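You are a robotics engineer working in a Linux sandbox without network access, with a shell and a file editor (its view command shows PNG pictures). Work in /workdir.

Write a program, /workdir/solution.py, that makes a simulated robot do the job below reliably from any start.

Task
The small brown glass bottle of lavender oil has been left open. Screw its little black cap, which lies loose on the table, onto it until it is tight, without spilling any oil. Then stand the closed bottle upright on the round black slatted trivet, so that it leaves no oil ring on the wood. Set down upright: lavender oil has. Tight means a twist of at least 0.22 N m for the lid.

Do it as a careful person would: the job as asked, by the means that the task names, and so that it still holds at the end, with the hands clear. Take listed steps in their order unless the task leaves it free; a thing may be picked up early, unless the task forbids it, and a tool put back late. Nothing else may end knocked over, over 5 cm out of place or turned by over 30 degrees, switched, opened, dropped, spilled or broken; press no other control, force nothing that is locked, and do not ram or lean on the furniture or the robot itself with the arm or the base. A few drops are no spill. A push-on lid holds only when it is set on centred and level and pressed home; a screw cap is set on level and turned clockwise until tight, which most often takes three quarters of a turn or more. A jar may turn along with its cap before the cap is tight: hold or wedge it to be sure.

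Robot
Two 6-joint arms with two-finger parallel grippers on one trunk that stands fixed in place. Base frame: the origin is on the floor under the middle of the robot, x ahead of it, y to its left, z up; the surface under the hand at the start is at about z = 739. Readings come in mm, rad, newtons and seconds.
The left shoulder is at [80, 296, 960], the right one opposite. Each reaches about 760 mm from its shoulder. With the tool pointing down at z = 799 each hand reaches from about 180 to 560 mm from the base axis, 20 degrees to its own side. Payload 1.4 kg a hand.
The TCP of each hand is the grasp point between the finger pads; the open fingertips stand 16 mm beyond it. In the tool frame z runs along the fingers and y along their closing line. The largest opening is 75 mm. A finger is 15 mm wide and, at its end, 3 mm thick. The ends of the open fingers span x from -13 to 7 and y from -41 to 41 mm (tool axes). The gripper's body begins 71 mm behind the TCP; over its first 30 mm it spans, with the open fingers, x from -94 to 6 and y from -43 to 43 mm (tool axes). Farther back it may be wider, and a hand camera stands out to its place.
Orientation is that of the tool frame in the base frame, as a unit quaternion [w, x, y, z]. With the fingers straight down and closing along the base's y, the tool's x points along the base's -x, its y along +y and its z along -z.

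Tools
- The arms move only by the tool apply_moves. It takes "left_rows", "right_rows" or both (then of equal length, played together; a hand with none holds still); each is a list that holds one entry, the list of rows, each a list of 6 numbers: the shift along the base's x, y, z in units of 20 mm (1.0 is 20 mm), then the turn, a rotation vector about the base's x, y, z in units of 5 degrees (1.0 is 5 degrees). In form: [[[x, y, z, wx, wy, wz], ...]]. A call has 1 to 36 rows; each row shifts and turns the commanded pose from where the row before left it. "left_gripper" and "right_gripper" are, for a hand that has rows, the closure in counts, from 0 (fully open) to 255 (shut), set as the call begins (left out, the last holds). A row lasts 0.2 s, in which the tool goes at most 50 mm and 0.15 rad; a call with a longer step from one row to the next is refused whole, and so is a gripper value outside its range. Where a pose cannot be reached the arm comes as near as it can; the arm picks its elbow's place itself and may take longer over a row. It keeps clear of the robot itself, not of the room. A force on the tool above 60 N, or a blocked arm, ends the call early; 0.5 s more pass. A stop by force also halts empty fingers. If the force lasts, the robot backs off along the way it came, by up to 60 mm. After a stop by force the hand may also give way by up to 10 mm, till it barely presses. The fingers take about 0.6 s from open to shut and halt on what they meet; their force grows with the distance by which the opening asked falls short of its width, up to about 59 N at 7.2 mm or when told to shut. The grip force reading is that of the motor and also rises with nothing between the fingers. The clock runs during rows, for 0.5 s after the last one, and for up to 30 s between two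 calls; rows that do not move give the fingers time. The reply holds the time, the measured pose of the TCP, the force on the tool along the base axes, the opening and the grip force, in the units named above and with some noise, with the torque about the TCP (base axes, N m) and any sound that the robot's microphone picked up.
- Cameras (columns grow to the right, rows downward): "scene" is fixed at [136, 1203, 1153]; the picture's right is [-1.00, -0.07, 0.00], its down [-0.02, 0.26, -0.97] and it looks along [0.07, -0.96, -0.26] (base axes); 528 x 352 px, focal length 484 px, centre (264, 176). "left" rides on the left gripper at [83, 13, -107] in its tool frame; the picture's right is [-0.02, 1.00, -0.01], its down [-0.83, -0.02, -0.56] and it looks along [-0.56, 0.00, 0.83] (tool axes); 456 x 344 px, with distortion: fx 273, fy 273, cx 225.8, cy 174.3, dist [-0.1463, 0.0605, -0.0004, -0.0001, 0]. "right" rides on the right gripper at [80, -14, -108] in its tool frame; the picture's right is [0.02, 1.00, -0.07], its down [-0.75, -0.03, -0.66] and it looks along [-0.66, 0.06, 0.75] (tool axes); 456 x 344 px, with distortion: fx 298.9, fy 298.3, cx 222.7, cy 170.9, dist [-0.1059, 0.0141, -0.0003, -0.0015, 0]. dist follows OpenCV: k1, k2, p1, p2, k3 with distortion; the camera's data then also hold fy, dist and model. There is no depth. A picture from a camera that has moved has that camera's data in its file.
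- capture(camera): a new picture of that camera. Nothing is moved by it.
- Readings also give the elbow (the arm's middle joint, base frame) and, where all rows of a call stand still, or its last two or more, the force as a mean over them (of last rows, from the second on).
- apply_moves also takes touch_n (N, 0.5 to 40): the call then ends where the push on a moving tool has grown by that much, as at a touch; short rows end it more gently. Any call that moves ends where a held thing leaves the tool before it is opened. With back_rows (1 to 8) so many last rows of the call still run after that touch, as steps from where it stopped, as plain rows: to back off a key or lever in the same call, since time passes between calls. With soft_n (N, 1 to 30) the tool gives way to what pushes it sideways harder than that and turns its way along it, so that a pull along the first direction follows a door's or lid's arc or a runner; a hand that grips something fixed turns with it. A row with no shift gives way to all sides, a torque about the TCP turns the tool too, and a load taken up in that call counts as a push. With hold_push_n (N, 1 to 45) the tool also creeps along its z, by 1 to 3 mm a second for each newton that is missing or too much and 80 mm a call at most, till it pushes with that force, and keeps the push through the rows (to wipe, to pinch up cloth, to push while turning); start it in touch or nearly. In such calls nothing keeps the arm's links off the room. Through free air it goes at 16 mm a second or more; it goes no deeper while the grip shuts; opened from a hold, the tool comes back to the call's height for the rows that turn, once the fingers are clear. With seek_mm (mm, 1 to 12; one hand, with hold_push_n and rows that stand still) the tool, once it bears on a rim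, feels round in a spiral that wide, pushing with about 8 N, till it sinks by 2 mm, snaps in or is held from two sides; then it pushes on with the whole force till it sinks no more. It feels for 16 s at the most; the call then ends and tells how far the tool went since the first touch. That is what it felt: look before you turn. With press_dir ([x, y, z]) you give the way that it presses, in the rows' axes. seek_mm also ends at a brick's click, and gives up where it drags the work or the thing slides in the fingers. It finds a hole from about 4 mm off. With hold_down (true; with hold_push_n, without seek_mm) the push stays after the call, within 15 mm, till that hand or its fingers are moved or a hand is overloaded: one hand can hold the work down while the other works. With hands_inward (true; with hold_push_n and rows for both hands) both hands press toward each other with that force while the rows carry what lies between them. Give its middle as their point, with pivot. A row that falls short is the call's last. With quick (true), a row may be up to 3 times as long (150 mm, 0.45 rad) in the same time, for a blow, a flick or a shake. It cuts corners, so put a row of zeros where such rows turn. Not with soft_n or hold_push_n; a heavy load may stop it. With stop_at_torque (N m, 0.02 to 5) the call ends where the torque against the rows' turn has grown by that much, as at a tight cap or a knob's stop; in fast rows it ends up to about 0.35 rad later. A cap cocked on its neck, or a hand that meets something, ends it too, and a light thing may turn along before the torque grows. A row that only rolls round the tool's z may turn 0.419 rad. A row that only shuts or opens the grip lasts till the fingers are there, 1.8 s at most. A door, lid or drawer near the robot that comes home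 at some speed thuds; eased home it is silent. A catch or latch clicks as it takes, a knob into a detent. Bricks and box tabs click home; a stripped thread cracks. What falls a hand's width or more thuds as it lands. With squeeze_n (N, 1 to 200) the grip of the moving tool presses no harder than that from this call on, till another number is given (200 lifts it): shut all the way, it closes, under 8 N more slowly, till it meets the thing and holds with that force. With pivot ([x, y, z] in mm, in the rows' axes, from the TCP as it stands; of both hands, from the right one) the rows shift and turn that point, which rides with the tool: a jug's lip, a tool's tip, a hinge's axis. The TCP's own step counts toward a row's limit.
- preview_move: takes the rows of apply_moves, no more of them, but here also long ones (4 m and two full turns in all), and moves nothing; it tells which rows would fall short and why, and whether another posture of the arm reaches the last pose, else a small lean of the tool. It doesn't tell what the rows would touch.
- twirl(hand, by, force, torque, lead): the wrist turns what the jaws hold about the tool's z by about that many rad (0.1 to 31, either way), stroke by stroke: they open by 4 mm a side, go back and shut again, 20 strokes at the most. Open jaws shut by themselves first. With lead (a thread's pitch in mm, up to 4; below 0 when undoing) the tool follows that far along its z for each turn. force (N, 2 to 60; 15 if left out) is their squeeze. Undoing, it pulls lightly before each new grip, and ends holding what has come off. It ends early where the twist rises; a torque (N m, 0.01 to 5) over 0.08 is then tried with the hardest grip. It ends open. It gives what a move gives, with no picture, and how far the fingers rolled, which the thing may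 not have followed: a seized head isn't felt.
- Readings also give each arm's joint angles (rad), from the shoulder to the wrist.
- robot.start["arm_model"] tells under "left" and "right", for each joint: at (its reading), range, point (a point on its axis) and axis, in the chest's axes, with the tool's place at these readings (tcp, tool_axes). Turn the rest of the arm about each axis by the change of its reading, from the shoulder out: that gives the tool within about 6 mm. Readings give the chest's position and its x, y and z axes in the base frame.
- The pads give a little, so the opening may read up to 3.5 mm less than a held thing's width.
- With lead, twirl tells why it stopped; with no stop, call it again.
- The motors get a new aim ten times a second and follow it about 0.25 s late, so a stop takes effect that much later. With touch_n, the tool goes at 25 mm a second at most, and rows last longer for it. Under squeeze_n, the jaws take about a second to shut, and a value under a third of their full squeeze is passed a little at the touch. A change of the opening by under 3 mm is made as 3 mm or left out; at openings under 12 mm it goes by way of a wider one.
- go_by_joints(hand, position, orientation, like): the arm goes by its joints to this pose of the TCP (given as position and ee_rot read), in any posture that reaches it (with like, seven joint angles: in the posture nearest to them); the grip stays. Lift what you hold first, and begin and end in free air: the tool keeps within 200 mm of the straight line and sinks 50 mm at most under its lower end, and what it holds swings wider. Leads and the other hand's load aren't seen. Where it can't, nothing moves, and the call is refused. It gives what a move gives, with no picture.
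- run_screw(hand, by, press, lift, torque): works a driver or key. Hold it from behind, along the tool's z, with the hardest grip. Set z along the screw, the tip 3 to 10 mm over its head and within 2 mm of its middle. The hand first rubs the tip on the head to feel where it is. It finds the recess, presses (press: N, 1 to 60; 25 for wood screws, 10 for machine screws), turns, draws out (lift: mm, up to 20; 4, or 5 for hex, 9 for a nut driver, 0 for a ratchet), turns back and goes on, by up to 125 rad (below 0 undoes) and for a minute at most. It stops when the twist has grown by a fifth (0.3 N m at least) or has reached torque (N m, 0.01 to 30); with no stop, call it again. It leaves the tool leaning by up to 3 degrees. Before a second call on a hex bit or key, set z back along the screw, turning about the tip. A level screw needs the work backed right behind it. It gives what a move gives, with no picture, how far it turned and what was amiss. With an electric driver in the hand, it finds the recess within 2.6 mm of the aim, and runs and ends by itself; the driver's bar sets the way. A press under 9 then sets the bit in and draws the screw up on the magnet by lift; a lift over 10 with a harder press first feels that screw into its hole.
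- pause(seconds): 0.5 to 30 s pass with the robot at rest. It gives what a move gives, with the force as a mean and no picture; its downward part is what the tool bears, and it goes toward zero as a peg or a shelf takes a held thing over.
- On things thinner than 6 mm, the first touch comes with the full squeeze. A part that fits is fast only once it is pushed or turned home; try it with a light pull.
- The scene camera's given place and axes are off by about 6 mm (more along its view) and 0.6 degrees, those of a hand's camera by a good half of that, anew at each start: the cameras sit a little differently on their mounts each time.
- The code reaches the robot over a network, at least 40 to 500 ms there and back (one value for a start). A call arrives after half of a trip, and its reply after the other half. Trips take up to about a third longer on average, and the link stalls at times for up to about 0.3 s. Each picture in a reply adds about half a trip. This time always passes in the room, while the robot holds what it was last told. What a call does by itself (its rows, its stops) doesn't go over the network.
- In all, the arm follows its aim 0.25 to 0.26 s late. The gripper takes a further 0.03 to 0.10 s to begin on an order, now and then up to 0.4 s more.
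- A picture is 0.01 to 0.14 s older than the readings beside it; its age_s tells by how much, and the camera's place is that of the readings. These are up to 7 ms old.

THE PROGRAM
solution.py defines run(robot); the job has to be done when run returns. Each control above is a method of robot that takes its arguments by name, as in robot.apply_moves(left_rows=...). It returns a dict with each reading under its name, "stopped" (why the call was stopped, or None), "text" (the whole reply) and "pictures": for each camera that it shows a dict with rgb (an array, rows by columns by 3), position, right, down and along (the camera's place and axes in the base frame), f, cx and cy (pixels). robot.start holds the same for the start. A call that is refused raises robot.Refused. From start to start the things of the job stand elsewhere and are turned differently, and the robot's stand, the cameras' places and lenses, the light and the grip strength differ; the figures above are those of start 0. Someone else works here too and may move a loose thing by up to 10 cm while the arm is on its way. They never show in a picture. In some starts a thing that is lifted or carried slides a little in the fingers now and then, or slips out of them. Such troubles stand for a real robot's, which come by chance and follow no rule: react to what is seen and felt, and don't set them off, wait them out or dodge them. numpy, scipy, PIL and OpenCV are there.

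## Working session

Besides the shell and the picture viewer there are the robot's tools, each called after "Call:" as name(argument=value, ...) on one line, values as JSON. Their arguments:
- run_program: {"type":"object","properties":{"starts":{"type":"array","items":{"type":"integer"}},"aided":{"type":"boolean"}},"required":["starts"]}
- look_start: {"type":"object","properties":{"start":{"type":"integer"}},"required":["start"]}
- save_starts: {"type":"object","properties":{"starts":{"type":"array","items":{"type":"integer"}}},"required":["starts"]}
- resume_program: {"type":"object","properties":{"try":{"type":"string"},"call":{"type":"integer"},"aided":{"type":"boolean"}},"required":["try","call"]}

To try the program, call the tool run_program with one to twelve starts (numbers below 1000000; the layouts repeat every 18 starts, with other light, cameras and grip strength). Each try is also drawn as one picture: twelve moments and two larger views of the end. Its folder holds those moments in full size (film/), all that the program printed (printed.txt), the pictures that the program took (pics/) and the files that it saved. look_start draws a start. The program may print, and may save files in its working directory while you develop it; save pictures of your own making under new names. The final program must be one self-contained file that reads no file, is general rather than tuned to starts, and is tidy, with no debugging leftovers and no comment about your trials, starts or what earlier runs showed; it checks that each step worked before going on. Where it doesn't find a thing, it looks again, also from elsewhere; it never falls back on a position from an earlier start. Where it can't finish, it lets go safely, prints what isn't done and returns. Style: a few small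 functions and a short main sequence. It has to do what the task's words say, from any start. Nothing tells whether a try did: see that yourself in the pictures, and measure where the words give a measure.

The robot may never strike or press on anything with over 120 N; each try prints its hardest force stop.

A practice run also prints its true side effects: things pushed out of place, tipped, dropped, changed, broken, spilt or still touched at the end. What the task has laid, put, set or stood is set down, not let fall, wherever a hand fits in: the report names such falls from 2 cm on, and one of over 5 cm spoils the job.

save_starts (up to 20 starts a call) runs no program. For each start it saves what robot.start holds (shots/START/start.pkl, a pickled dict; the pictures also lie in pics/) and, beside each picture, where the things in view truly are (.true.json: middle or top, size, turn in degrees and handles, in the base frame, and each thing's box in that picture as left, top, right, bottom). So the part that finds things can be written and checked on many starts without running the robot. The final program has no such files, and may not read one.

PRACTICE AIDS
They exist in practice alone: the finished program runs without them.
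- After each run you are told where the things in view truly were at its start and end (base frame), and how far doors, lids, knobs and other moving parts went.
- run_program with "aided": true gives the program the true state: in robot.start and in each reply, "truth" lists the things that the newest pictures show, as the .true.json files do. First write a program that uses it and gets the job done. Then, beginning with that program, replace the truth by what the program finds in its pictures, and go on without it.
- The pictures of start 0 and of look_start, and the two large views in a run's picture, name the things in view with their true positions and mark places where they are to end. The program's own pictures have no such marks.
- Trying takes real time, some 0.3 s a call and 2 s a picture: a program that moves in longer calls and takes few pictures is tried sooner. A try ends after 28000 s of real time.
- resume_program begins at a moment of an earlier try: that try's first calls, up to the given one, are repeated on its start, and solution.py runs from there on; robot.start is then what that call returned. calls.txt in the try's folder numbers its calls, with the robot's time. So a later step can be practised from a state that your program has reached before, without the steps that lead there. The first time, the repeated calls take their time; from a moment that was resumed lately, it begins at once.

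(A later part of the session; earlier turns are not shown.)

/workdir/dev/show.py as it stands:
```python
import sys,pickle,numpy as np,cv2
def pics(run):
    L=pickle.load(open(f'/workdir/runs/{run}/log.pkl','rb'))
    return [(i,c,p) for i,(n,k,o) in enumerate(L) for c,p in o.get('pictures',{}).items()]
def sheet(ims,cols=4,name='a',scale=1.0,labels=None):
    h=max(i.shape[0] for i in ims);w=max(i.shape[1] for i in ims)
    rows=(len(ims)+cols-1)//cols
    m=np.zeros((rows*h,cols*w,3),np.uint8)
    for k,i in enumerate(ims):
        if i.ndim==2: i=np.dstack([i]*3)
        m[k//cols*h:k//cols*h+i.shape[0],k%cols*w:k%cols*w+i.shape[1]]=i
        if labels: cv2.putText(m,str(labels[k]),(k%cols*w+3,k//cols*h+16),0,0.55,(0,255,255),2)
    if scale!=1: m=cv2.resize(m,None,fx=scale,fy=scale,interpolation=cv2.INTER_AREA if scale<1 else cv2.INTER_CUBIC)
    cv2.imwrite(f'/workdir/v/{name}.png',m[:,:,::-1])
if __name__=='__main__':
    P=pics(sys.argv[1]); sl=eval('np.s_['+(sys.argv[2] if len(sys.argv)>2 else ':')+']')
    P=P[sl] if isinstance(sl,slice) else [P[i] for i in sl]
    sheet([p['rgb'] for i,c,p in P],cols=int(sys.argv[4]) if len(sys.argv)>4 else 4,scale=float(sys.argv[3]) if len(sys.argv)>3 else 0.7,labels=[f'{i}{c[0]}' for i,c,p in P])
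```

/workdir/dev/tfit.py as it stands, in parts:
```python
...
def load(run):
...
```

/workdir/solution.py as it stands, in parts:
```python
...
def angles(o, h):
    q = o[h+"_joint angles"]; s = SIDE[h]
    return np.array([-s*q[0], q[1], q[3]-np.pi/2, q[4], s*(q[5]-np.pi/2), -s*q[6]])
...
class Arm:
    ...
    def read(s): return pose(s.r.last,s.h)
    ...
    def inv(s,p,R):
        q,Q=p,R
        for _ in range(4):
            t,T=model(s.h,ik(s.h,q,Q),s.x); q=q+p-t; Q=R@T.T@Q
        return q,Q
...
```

```bash
cd /workdir
mkdir -p src && cat > src/a_geometry.py <<'E'
"""Screw the black cap onto the lavender oil bottle, then stand the bottle on the trivet.

Lengths are in mm. Poses are 4 x 4 matrices; the geometric helpers take stacks of them.
"""
from dataclasses import dataclass

import cv2
import numpy as np
from scipy import ndimage
from scipy.optimize import least_squares
from scipy.spatial.distance import cdist
from scipy.spatial.transform import Rotation

X, Y, Z = np.eye(3)


class Setback(Exception):
    """A step did not work out; the message says what was seen or felt."""


# ---------------------------------------------------------------- geometry

def spin(vector):
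    """Rotation matrices for rotation vectors."""
    vector = np.array(vector, float)
    return Rotation.from_rotvec(vector.reshape(-1, 3)).as_matrix().reshape(vector.shape + (3,))


def turn(axis, degrees):
    return spin(np.radians(degrees)[..., None] * axis)


def frame(axes=np.eye(3), origin=(0, 0, 0)):
    pose = np.zeros(np.broadcast_shapes(np.shape(axes)[:-2], np.shape(origin)[:-1]) + (4, 4))
    pose[..., :3, :3], pose[..., :3, 3], pose[..., 3, 3] = axes, origin, 1
    return pose


def place(pose, points):
    """Points given in a pose's own axes, in the outer frame."""
    return (pose[..., :3, :3] @ np.asarray(points, float)[..., None])[..., 0] + pose[..., :3, 3]


def norm(vectors):
    return np.linalg.norm(vectors, axis=-1)


def hand_pose(point, yaw, pitch, grip=(0, 0, 0)):
    """Tool point `grip` at `point`, fingers toward `yaw` and `pitch` below level, camera on top."""
    axes = turn(Z, yaw) @ turn(Y, pitch) @ np.array([[0, 0, 1], [0, -1, 0], [1, 0, 0]])
    return frame(axes, point - axes @ np.asarray(grip, float))


def raised(pose, height):
    return frame(origin=np.asarray(height, float)[..., None] * Z) @ pose


# ---------------------------------------------------------------- kinematics

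JOINT_AXES = np.array([Z, Y, Y, Y, Z, X])
LINKS = np.array([[0, 0, 0], [20, 0, 0], [0, 0, 264], [245, 0, 60], [74, 0, 0], [0, 0, 0]])
FLANGE = frame(turn(Y, 90), [166.4, 0, -44])
JOINT_LOW = np.array([-2.5, -1.536, -1.15, -1.536, -1.536, -2.059])
JOINT_HIGH = np.array([2.5, 2.059, 1.483, 1.536, 1.536, 2.059])


def link_frames(joints):
    """The six links and the tool, seen from the arm's foot."""
    steps = frame(spin(joints[..., None] * JOINT_AXES), LINKS)
    frames = [steps[..., 0, :, :]]
    for i in range(1, 6):
        frames.append(frames[-1] @ steps[..., i, :, :])
    return frames + [frames[-1] @ FLANGE]


def joint_angles(pose):
    """Inverse kinematics; a pose beyond reach gives an elbow beyond its limit."""
    wrist = pose @ np.linalg.inv(FLANGE)
    x, y, z = np.moveaxis(wrist[..., :3, 3], -1, 0)
    yaw = np.arctan2(y, x)
    axes = spin(-yaw[..., None] * Z) @ wrist[..., :3, :3]
    pitch = np.arctan2(-axes[..., 2, 0], axes[..., 0, 0])
    out, up = np.hypot(x, y) - 20 - 74 * np.cos(pitch), z + 74 * np.sin(pitch)
    upper, fore = norm(LINKS[2:4])
    bend = np.arccos(np.clip((out**2 + up**2 - upper**2 - fore**2) / (2 * upper * fore), -1, 1))
    shoulder = np.arctan2(out, up) - np.arctan2(fore * np.sin(bend), upper + fore * np.cos(bend))
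    elbow = bend - np.arctan2(245, 60)
    return np.stack([yaw, shoulder, elbow, pitch - shoulder - elbow,
                     np.arcsin(np.clip(axes[..., 1, 0], -1, 1)),
                     np.arctan2(-axes[..., 1, 2], axes[..., 1, 1])], axis=-1)
E
python3 - <<'E'
import json,glob
for s in (0,17):
    for f in sorted(glob.glob(f'/workdir/shots/{s}/pics/*scene.true.json')):
        d=json.load(open(f)); 
        for t in (d if isinstance(d,list) else d['things'])[:4]: print(t)
E
cat dev/tfit4.py | head -30
```

```text
{'name': 'lavender oil bottle', 'centre': [383.0, 52.0, 779.0], 'size': [32.0, 32.0, 80.0], 'yaw': -113.0, 'tilt': 0, 'foot_top_z': [739.0, 819.0], 'box': [196, 182, 209, 214]}
{'name': 'trivet', 'top': [304.0, 320.0, 757.0], 'size': [113.0, 113.0], 'yaw': 153.0}
{'name': 'screw cap', 'centre': [239.0, -581.0, 1021.0], 'size': [31.0, 30.0, 19.0], 'yaw': 15.0, 'tilt': 0, 'foot_top_z': [1012.0, 1031.0], 'box': [270, 80, 279, 86]}
{'name': 'glass water bottle', 'centre': [239.0, -581.0, 883.0], 'size': [81.0, 81.0, 289.0], 'yaw': 15.0, 'tilt': 0, 'foot_top_z': [739.0, 1028.0], 'box': [263, 86, 285, 161]}
{'name': 'lavender oil bottle', 'centre': [585.0, 78.0, 783.0], 'size': [32.0, 32.0, 80.0], 'yaw': -174.0, 'tilt': 0, 'foot_top_z': [743.0, 823.0], 'box': [331, 238, 350, 283]}
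{'name': 'trivet', 'top': [572.0, -341.0, 761.0], 'size': [127.0, 127.0], 'yaw': -37.0}
{'name': 'wooden spoon', 'centre': [358.0, 530.0, 906.0], 'size': [290.0, 46.0, 12.0], 'yaw': 27.0, 'tilt': 2, 'foot_top_z': [898.0, 913.0], 'box': [466, 164, 528, 178]}
{'name': 'left heat knob', 'centre': [271.0, 479.0, 772.0], 'moves': 'turns', 'axis': [0.99, 0.1, 0.0], 'pivot': [278.0, 480.0, 772.0], 'now': 0.0, 'shut_open': [0.0, 130.0]}
from tfit2 import *
import json
exec(open('arm.py').read())
out={}
print('   base xyz | rot xy | off0..5 | toolx toolz | sag1 sag2 sag3 sag4')
for run in sys.argv[1:]:
  D=load2(run)
  for h in D:
    if len(D[h])<20 or (run,h)==('007_start75','left'): continue
    G=np.array([grav(h,d[0]) for d in D[h]]); G[:,:3]-=G[:,:3].mean(0)
    sd=np.r_[15,15,15,1.5,1.5,[4]*6,30,30,.2,.3,1,1]
    def f(x):
        r=[]
        for d,g in zip(D[h],G):
            p,R=model(h,d[0]+np.radians(np.r_[-.14*d[4][0],x[13:17]*g[1:5],0]),x); r.append(p+R@[x[11],0,x[12]]-d[1])
        return np.r_[np.concatenate(r)/.4,x/sd]
    r=least_squares(f,np.zeros(17)); print(f'{run[4:]:8}{h[0]}',' '.join(f'{v:5.1f}' for v in r.x[:13]),r.x[13:],round(r.fun[:-17].std()*.4,2)); out[run+h]=r.x.tolist()
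json.dump(out,open('calib.json','w'))
```

```bash
cd /workdir && cat > src/b_arm.py <<'E'


# ---------------------------------------------------------------- arms

# What the readings may be off by: foot shift and tilt, joint offsets, wrist sag, camera shift and turn.
ERROR_MEAN = np.array([0, 0, -2, 0, -1, 0, 0, .7, 0, 0, 0, 0, .7, .3, 0, 0, 0, 0, 0, 0])
ERROR_SPREAD = np.array([9, 3, 3, .4, .5, .1, .6, .7, .7, 3, 3, 3, .2, .2, 4, 4, 4, .4, .4, .4])
# A quiver as wide as each joint's friction band keeps the joints from sticking.
DITHER = np.radians([.35, .9, -1.0, .7, .45, .45])
SETTLE_ROWS = 6


class Arm:
    """One arm with its hand; joint angles are those read, poses are the corrected ones."""

    def __init__(self, robot, readings, name):
        self.robot, self.readings, self.name = robot, readings, name
        self.side = 1 if name == "left" else -1
        self.foot = frame(origin=[60, 300 * self.side, 960])
        self.error = ERROR_MEAN
        self.aimed = self.joints()

    def get(self, reading):
        return np.array(self.readings[f"{self.name}_{reading}"])

    def joints(self):
        axes = Rotation.from_quat(np.roll(self.get("ee_rot"), -1)).as_matrix()
        return joint_angles(frame(axes, self.get("position") - self.foot[:3, 3]))

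    def true_foot(self):
        return self.foot @ frame(spin(np.radians(self.error[3:6])), self.error[:3])

    def slack(self, joints):
        pitch = joints[..., 1:4].sum(axis=-1)
        slack = self.error[6:12] + np.zeros_like(joints)
        slack[..., 3] += self.error[12] * np.cos(pitch)
        slack[..., 4] -= self.error[13] * np.sin(pitch) * np.sin(joints[..., 4])
        return np.radians(slack)

    def frames(self, joints):
        foot = self.true_foot()
        return [foot @ link for link in link_frames(joints + self.slack(joints))]

    def pose(self):
        return self.frames(self.joints())[-1]

    def solve(self, pose):
        joints = joint_angles(np.linalg.inv(self.true_foot()) @ pose)
        return joints - self.slack(joints)

    def send(self, rows, **options):
        self.readings.update(self.robot.apply_moves(**{f"{self.name}_rows": [rows]}, **options))
        if self.readings["stopped"]:
            self.aimed = self.joints()
            raise Setback(f"the {self.name} arm was stopped ({self.readings['stopped']})")

    def follow(self, path, dither=True, touching=False):
        """Run through joint angles, one row each, and settle at the last."""
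        path = np.vstack([path] + [path[-1]] * SETTLE_ROWS)
        togo = np.arange(len(path))[::-1]
        quiver = (-1)**togo * (togo > 0) * (dither | (togo < SETTLE_ROWS))
        poses = link_frames(np.vstack([self.aimed, path + np.outer(quiver, DITHER)]))[-1]
        turns = Rotation.from_matrix(poses[1:, :3, :3] @ np.linalg.inv(poses[:-1, :3, :3]))
        rows = np.hstack([np.diff(poses[:, :3, 3], axis=0) / 20, turns.as_rotvec(degrees=True) / 5])
        for first in range(0, len(rows), 36):
            self.send(rows[first:first + 36].tolist())
        self.aimed = path[-1] if touching else self.joints()

    def glide(self, pose, step=5, touching=False):
        """Move the tool along a straight line."""
        start = self.frames(self.aimed)[-1]
        shift = pose[:3, 3] - start[:3, 3]
        swing = Rotation.from_matrix(pose[:3, :3] @ start[:3, :3].T).as_rotvec()
        share = np.linspace(0, 1, 2 + int(max(norm(shift), 80 * norm(swing)) / step))[1:, None]
        line = frame(spin(share * swing) @ start[:3, :3], start[:3, 3] + share * shift)
        self.follow(self.solve(line), touching=touching)

    def settle_at(self, pose):
        """Reach a pose in free air, correcting for sag."""
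        for _ in range(4):
            self.glide(pose)
            if norm(self.pose()[:3, 3] - pose[:3, 3]) < 1.2:
                break

    def grip(self, opening, **options):
        options[f"{self.name}_gripper"] = round(255 * (1 - opening / 75))
        self.send([[0.0] * 6] * 2, **options)
        return float(self.get("opening"))
E
cat > src/d_plan.py <<'E'


# ---------------------------------------------------------------- keeping clear

CELL = 10
GRID = np.stack(np.meshgrid(np.arange(0, 901, CELL), np.arange(-700, 701, CELL), [0], indexing="ij"), -1)[:, :, 0]
LEVELS = np.arange(5, 400, CELL)
FINGER_POINTS = [(-1, 2, 9), (-20, 5, -9), (-40, 8, -29), (-65, 8, -44), (-90, 8, -57), (0, 6, -20), (0, 13, -48)]
ARM_BALLS = [(2, 0, 0, 0, 45), (2, 60, 0, 55, 35), (2, 120, 0, 60, 35), (2, 180, 0, 60, 35),
             (3, 0, 0, 0, 42), (3, 35, 0, 50, 35), (3, 74, 0, 40, 34), (3, 74, 0, 75, 36),
             (6, -44, 0, -166, 38), (6, -44, 0, -135, 34), (6, -44, 0, -105, 34)]


def balls(arm, joints, opening):
    """Centres and radii of balls that cover the arm; the fingers come last."""
    parts = np.array(
        ARM_BALLS + [(6, x, y, -78, 15) for x in (-80, -44, -8) for y in (-30, 30)]
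        + [(6, 86, 10 * arm.side, -115, 19), (6, 55, 8 * arm.side, -121, 9), (6, 22, 5 * arm.side, -121, 9)]
        + [(6, x, way * (y + opening / 2), z, 8) for x, y, z in FINGER_POINTS for way in (-1, 1)])
    frames = np.stack(arm.frames(joints), axis=-3)[..., parts[:, 0].astype(int), :, :]
    return place(frames, parts[:, 1:4]), parts[:, 4]


class Room:
    """Distances to the robot's beam and to whatever stands on the table, given as a map of heights."""

    def __init__(self, table, heights):
        self.corner = GRID[0, 0] + Z * (table + LEVELS[0])
        beam = (GRID[..., :1] <= 160) & (abs(GRID[..., 1:2]) <= 440) & (table + LEVELS < 865)
        self.distance = CELL * (ndimage.distance_transform_edt((LEVELS > heights[..., None]) & ~beam) - .5)

    def clearance(self, arm, joints, opening=75, other=None):
        """Least room that postures leave: to obstacles, to the other arm and (scaled) to joint limits."""
        centres, radii = balls(arm, joints, opening)
        cells = np.moveaxis((centres - self.corner) / CELL, -1, 0)
        gaps = ndimage.map_coordinates(self.distance, cells, order=1, mode="nearest")
        if other:
            others, sizes = balls(other, other.joints(), other.get("opening"))
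            gaps = np.minimum(gaps, (cdist(centres.reshape(-1, 3), others) - sizes).min(axis=1).reshape(gaps.shape))
        spare = np.minimum(joints - JOINT_LOW, JOINT_HIGH - joints).min(axis=-1)
        return np.minimum((gaps - radii).min(axis=-1), 200 * (spare - .03))


def joint_path(*stops):
    legs = [np.linspace(a, b, 2 + int(abs((b - a) * [2, 2, 1.5, 1, 1, 1]).sum() / .14))[1:]
            for a, b in zip(stops, stops[1:])]
    return np.vstack(legs)


def travel(arm, other, room, goal):
    """Go to a posture through free air, by way of a detour where the direct way is tight."""
    spread = np.linspace(0, .7, 150)[:, None] * [.5, .7, .7, 1, 1, 1]
    vias = (arm.aimed + goal) / 2 + spread * np.random.default_rng(0).normal(size=spread.shape)
    paths = np.concatenate([np.linspace(arm.aimed, vias, 12), np.linspace(vias, goal, 12)])
    clear = room.clearance(arm, paths, arm.get("opening"), other)
    centres, radii = balls(arm, paths, arm.get("opening"))
    clear = np.minimum(clear, (centres[..., 2] - radii).min(axis=-1) - room.corner[2])
    best = np.argmin((np.maximum(35 - clear, 0)**2).sum(axis=0) + 100 * norm(vias - vias[0]))
    if clear[:, best].min() < min(3, clear[0, 0] - 5):
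        raise Setback(f"the {arm.name} arm has no clear way")
    arm.follow(joint_path(arm.aimed, vias[best], goal), dither=False)


def rest_posture(arm):
    return arm.solve(hand_pose(np.array([330, 320 * arm.side, 1000]), 180, 95))


def viewpoint(arm, other, room, target, taken):
    """A high posture that shows the target above the fingers, unlike the postures already taken."""
    yaw, lean, bearing = (a.ravel() for a in np.meshgrid(range(0, 360, 20), [0, 15, 30, 45], range(0, 360, 30)))
    tilts = spin(np.radians(lean)[:, None] * (turn(Z, bearing) @ X))
    eye = np.array([83, 0, -107])
    sights = frame(tilts, target) @ hand_pose(np.outer(370 / tilts[:, 2, 2], Z), yaw, 67, eye)
    joints = arm.solve(sights)
    novelty = cdist(joints, taken).min(axis=1) if taken else -norm(joints[:, 4:])
    score = np.where(room.clearance(arm, joints, other=other) > 25, np.minimum(novelty, 1.5) - (lean / 45)**2, -np.inf)
    return joints[np.argmax(score)] if np.isfinite(score.max()) else None
E
cat > dev/wrap.py <<'E'


# ---- practice wrapper
import pickle, traceback, time
np.set_printoptions(precision=1, suppress=True, linewidth=170)
class Log:
    def __init__(s, robot):
        s.r = robot; s.log = [("start", {}, robot.start)]; s.Refused = robot.Refused; s.start = robot.start
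    def __getattr__(s, n):
        def f(**k):
            o = getattr(s.r, n)(**k); s.log.append((n, k, o))
            ex=[l for l in o['text'].split('\n') if not l.startswith(('left_','right_','time','chest','taken','right joints','left joints','stops so far'))]
            if n=='apply_moves' and ex: print('!!',len(s.log)-1,str(ex)[:250])
            return o
        return f
def truth(o, name):
    for t in o.get("truth", []) if isinstance(o.get("truth"), list) else o.get("truth", {}).get("things", []):
        if t["name"] == name and "centre" in t: return t
_run = run
def run(robot):
    global LOG
    LOG = r = Log(robot)
    try: _run(r)
    except Exception: print(traceback.format_exc()[-700:])
    pickle.dump(r.log, open("log.pkl", "wb"))
E
cat > dev/e8.py <<'E'
def run(robot):
    rd=dict(robot.start); L,R=Arm(robot,rd,'left'),Arm(robot,rd,'right')
    room=Room(739,np.where(abs(GRID[...,1])>450,300,190))
    T={}
    for a,b in ((L,R),(R,L)): travel(a,b,room,rest_posture(a))
    taken={'left':[],'right':[]}
    def look(a,b,t):
        q=viewpoint(a,b,room,np.array([t[0],t[1],739.]),taken[a.name] if len(t)>2 else [])
        if q is None: print('none',a.name,t); return
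        travel(a,b,room,q); taken[a.name].append(q); o=robot.capture(camera=a.name)
        for n in ('lid','lavender oil bottle','trivet'):
            if truth(o,n): T[n]=np.array(truth(o,n)['centre'])
    for a,b in ((L,R),(R,L)):
        for t in ((330,270),(550,200),(300,0),(520,0)): look(a,b,(t[0],t[1]*a.side))
        B=T['lavender oil bottle']; C=T.get('lid',B)
        for i in range(5): look(a,b,(B+C)/2)
        travel(a,b,room,rest_posture(a))
E
cat src/a_geometry.py src/b_arm.py src/d_plan.py dev/e8.py dev/wrap.py > solution.py
cat > dev/t2.py <<'E'
import sys,time; sys.path.insert(0,'/workdir')
from solution import *
o=pickle.load(open('/workdir/shots/3/start.pkl','rb'))
L,R=Arm(None,o,'left'),Arm(None,o,'right'); room=Room(739,np.where(abs(GRID[...,1])>450,300,190))
print(rest_posture(L),room.clearance(L,rest_posture(L)[None]))
R.joints=lambda: rest_posture(R)
tk=[]
for t in [(330,270),(550,200),(300,0),(520,0)]+[(320,-60,0)]*5+[(640,40,0)]*4:
    t0=time.time(); q=viewpoint(L,R,room,np.array([t[0],t[1],739.]),tk if len(t)>2 else []); 
    if q is None: print(t,None); continue
    tk.append(q); P=L.frames(q)[-1]; print(t,np.degrees(q),P[:3,3],place(P,[83,0,-107]),round(time.time()-t0,2))
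E
python3 dev/t2.py
```

```text
[ 0.1  0.1  0.1  1.3 -0.   0.1] [35.3]
(330, 270) [-21.4   0.4  14.3  79.   11.6  36.8] [289.9 273.2 990.3] [ 244.1  319.6 1109. ] 0.01
(550, 200) [ -1.5  18.1 -10.7  70.5 -14.3 -39.2] [ 424.8  222.2 1008.9] [ 336.4  200.  1109. ] 0.01
(300, 0) [-38.7   4.5   2.1  78.5 -10.8   2.9] [ 250.2  109.9 1011.9] [ 193.2  185.  1109. ] 0.01
(520, 0) [-40.7  -3.2   3.9  67.9   7.3  -1. ] [ 297.6  121.5 1040.5] [ 199.5  185.  1109. ] 0.01
(320, -60, 0) [-85.8  19.4   6.2  60.5  37.1  95.2] [221.3 -60.  973.6] [ 220.9  -60.  1109. ] 0.01
(320, -60, 0) [ -46.     8.     9.5   55.7  -12.2 -105.3] [271.4 -30.  987. ] [ 220.8  -60.  1109. ] 0.01
(320, -60, 0) [-22.3  33.7 -13.5  76.1 -38.2 -80.2] [369.3  25.5 973.6] [ 369.6   25.9 1109. ] 0.01
(320, -60, 0) [-42.2  19.  -15.3  76.9  -7.1  95.2] [ 369.7   49.9 1011.9] [ 426.8  125.  1109. ] 0.01
(320, -60, 0) [-54.7 -18.5  33.8  44.6   5.1 100.7] [ 287.5   77.9 1001.5] [ 320.   153.6 1109. ] 0.01
(640, 40, 0) [-31.7  52.5 -54.8  72.   14.5 107.8] [580.7  74.5 984.1] [ 590.4  125.9 1109. ] 0.01
(640, 40, 0) [ -29.9   43.7  -47.6   71.4    3.  -104.8] [ 515.1   -1.5 1006.7] [ 455.   -66.8 1109. ] 0.01
(640, 40, 0) [-38.1  40.6 -37.9  68.7  23.9  60. ] [ 504.3   80.8 1001.5] [ 455.   146.8 1109. ] 0.01
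(640, 40, 0) [-39.9  16.3  11.5  27.4  27.  102.4] [486.5  91.1 989.7] [ 455.   146.8 1109. ] 0.01
```

Call:
run_program(starts=[109], aided=true)

```text
start 109: the program ran to its end; ended at 232 s after 57 calls; force stops 0; side effects: none; picture: runs/020_start109/film.png
truly, at the start (base frame, mm): lavender oil bottle middle [447.0, -167.0, 774.0], turned -109.0 degrees; trivet top [305.0, 232.0, 753.0], turned 168.0 degrees; wooden spoon middle [502.0, -349.0, 897.0], turned -149.0 degrees; small cooking pot middle [459.0, -353.0, 846.0], turned 87.0 degrees; trivet middle [305.0, 232.0, 744.0], turned 168.0 degrees; double hot plate cord middle [507.0, -118.0, 744.0]; double hot plate plug middle [554.0, -3.0, 787.0], turned -3.0 degrees; jar lid middle [550.0, 366.0, 855.0], turned 87.0 degrees; double hot plate middle [469.0, -495.0, 767.0], turned 94.0 degrees; jam jar middle [550.0, 366.0, 796.0], turned 87.0 degrees; wooden spoon middle [510.0, -614.0, 897.0], turned -155.0 degrees
truly, at the end (base frame, mm): lavender oil bottle middle [447.0, -167.0, 774.0], turned -109.0 degrees; trivet top [305.0, 232.0, 753.0], turned 168.0 degrees; wooden spoon middle [502.0, -349.0, 897.0], turned -149.0 degrees; small cooking pot middle [459.0, -353.0, 846.0], turned 87.0 degrees; trivet middle [305.0, 232.0, 744.0], turned 168.0 degrees; double hot plate middle [469.0, -495.0, 767.0], turned 94.0 degrees; glass water bottle middle [159.0, -570.0, 879.0], turned 69.0 degrees; wooden spoon middle [510.0, -614.0, 897.0], turned -155.0 degrees; double hot plate cord middle [507.0, -118.0, 744.0]; lid middle [199.0, -78.0, 743.0], turned 130.0 degrees; spray button middle [305.0, -658.0, 826.0], slid to -0.0 (shut 0.0, open 5.0); wide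 cooking pot middle [480.0, -638.0, 846.0], turned 87.0 degrees; spray bottle middle [305.0, -658.0, 776.0], turned 57.0 degrees; left heat knob middle [598.0, -565.0, 763.0], turned to 0.0 degrees (shut 0.0, open 130.0); double hot plate plug middle [554.0, -3.0, 787.0], turned -3.0 degrees
truly, parts that move: spray button slides from 0 (shut) to 5 (open) mm: -0 at the start, -0 to -0 on the way, -0 at the end; left heat knob turns from 0 (shut) to 130 (open) degrees: 0 at the start, 0 to 0 on the way, 0 at the end
```

```bash
cd /workdir/dev && python3 show.py 020_start109 1:21 0.85 5
```

```text
(no output)
```

View /workdir/v/a.png

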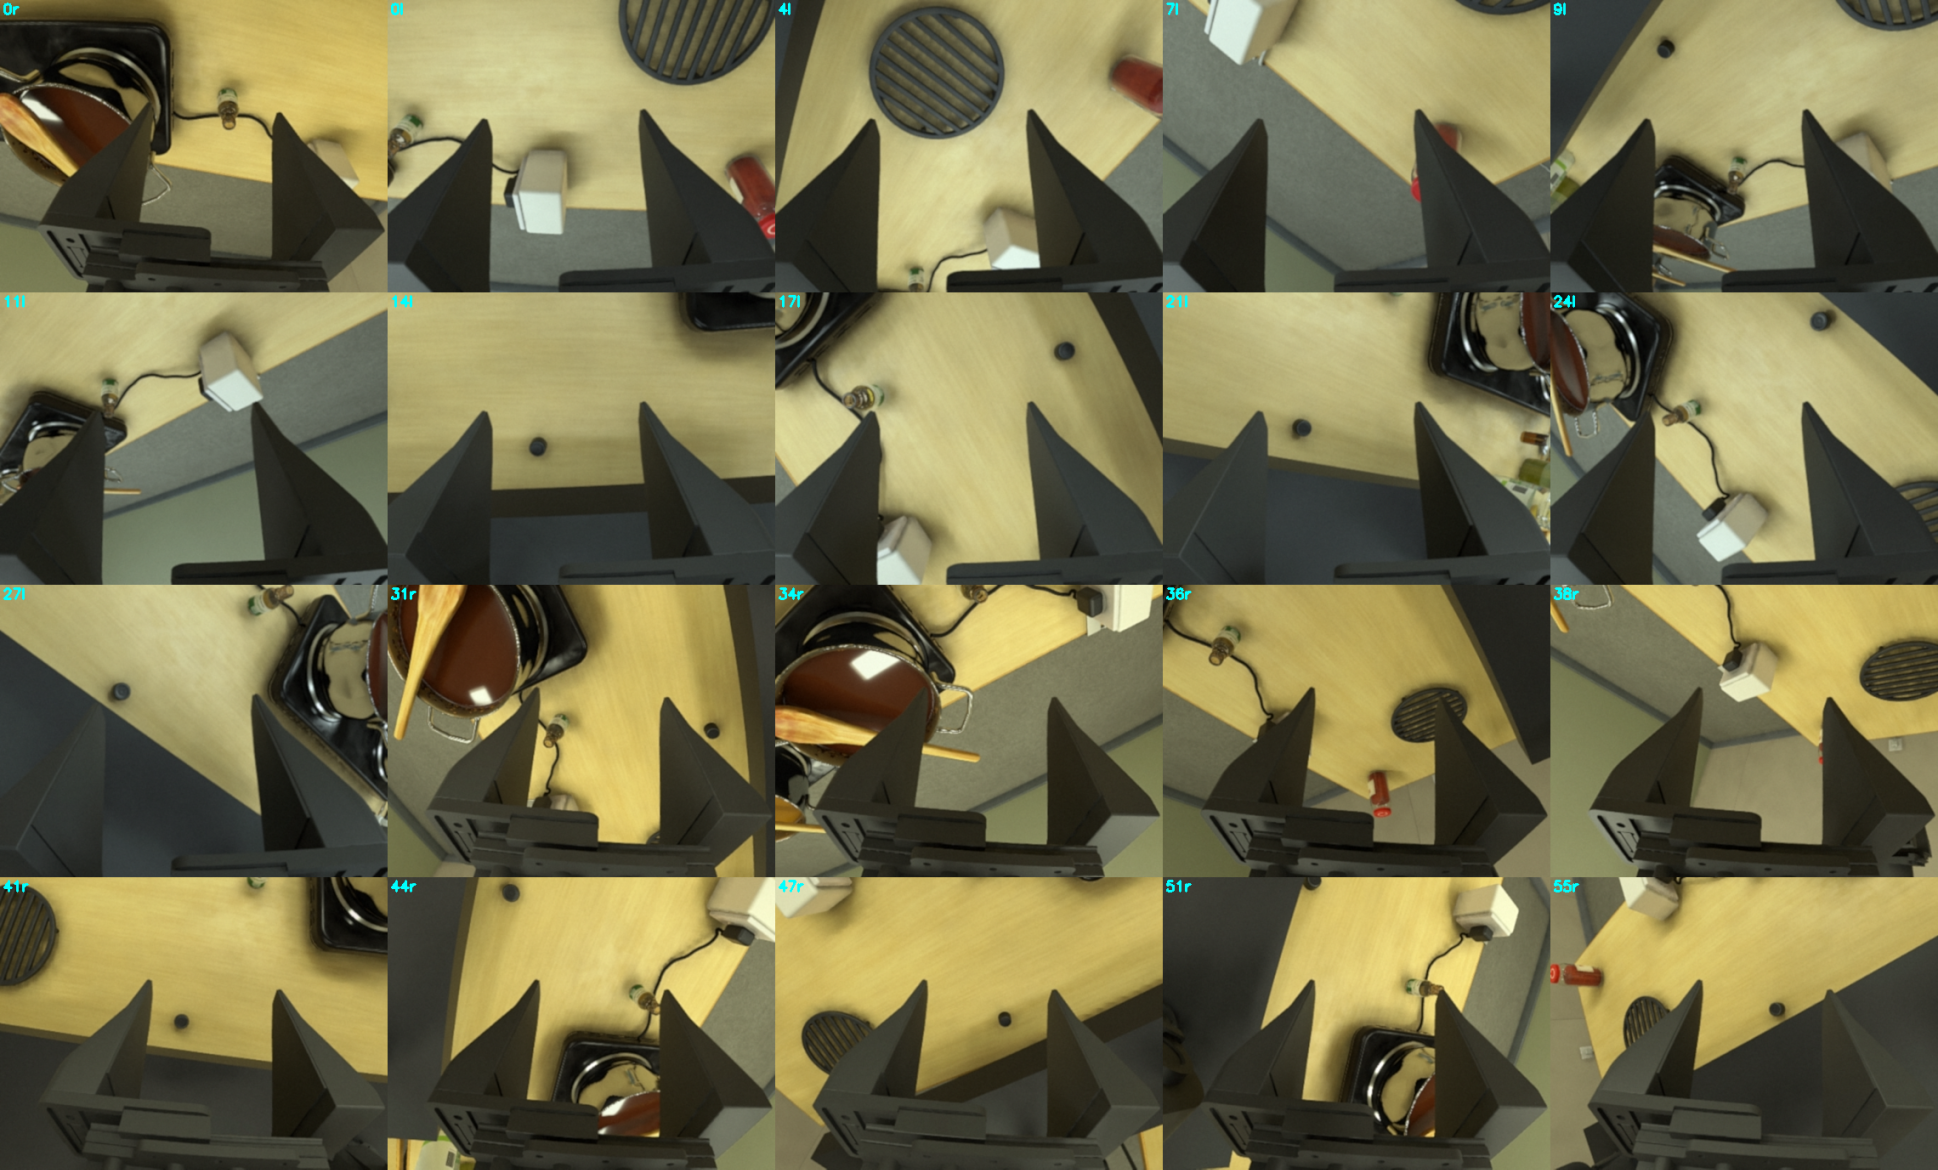

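```bash
cd /workdir && python3 - <<'E'
import re
s=open('src/d_plan.py').read()
a=s.index('def joint_path'); b=s.index('def travel')
s=s[:a]+'''def joint_path(start, goal):
    """Joint angles from start to goal, in steps that fit a row."""
    rows = rows_between(np.linspace(start, goal, 11))
    return np.linspace(start, goal, 2 + int(10 * max(norm(rows[:, :3]).max() / 1.8, norm(rows[:, 3:]).max() / 1.5)))[1:]


'''+s[b:]
s=s.replace("arm.follow(joint_path(arm.aimed, vias[best], goal), dither=False)","arm.follow(np.vstack([joint_path(arm.aimed, vias[best]), joint_path(vias[best], goal)]), dither=False)")
s=s.replace("else -norm(joints[:, 4:])","else -.3 * norm(joints[:, 4:])").replace("(lean / 45)**2","(lean / 35)**2").replace("[0, 15, 30, 45]","[0, 10, 20, 30, 45]")
open('src/d_plan.py','w').write(s)
s=open('src/b_arm.py').read()
a=s.index("        poses = link_frames(np.vstack([self.aimed"); b=s.index("        for first in range")
s=s[:a]+"        rows = rows_between(np.vstack([self.aimed, path + np.outer(quiver, DITHER)]))\n"+s[b:]
open('src/b_arm.py','w').write(s)
open('src/a_geometry.py','a').write('''

def rows_between(path):
    """The rows of apply_moves that lead through a path of joint angles."""
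    poses = link_frames(path)[-1]
    turns = Rotation.from_matrix(poses[1:, :3, :3] @ np.linalg.inv(poses[:-1, :3, :3]))
    return np.hstack([np.diff(poses[:, :3, 3], axis=0) / 20, turns.as_rotvec(degrees=True) / 5])
''')
s=open('dev/e8.py').read()
s=s.replace("((330,270),(550,200),(300,0),(520,0))","((340,250),(500,100),(280,20))").replace("for i in range(5): look(a,b,(B+C)/2)","for i in range(4): look(a,b,B+(C-B)*(.2,.8)[i%2])")
open('dev/e8.py','w').write(s)
E
cat src/a_geometry.py src/b_arm.py src/d_plan.py dev/e8.py dev/wrap.py > solution.py; python3 dev/t2.py | head -4
```

```text
[ 0.1  0.1  0.1  1.3 -0.   0.1] [35.3]
(330, 270) [-36.1   5.5  15.2  78.9  21.   40.3] [293.4 235.9 981.1] [ 264.8  270.  1109. ] 0.01
(550, 200) [-34.7  39.8 -27.2  75.1  31.5  84.9] [496.3 149.  974.9] [ 493.5  167.4 1109. ] 0.01
(300, 0) [-77.6  21.8  -3.4  75.9  26.7  59.4] [236.8  -1.  978. ] [ 243.5   32.6 1109. ] 0.01
```

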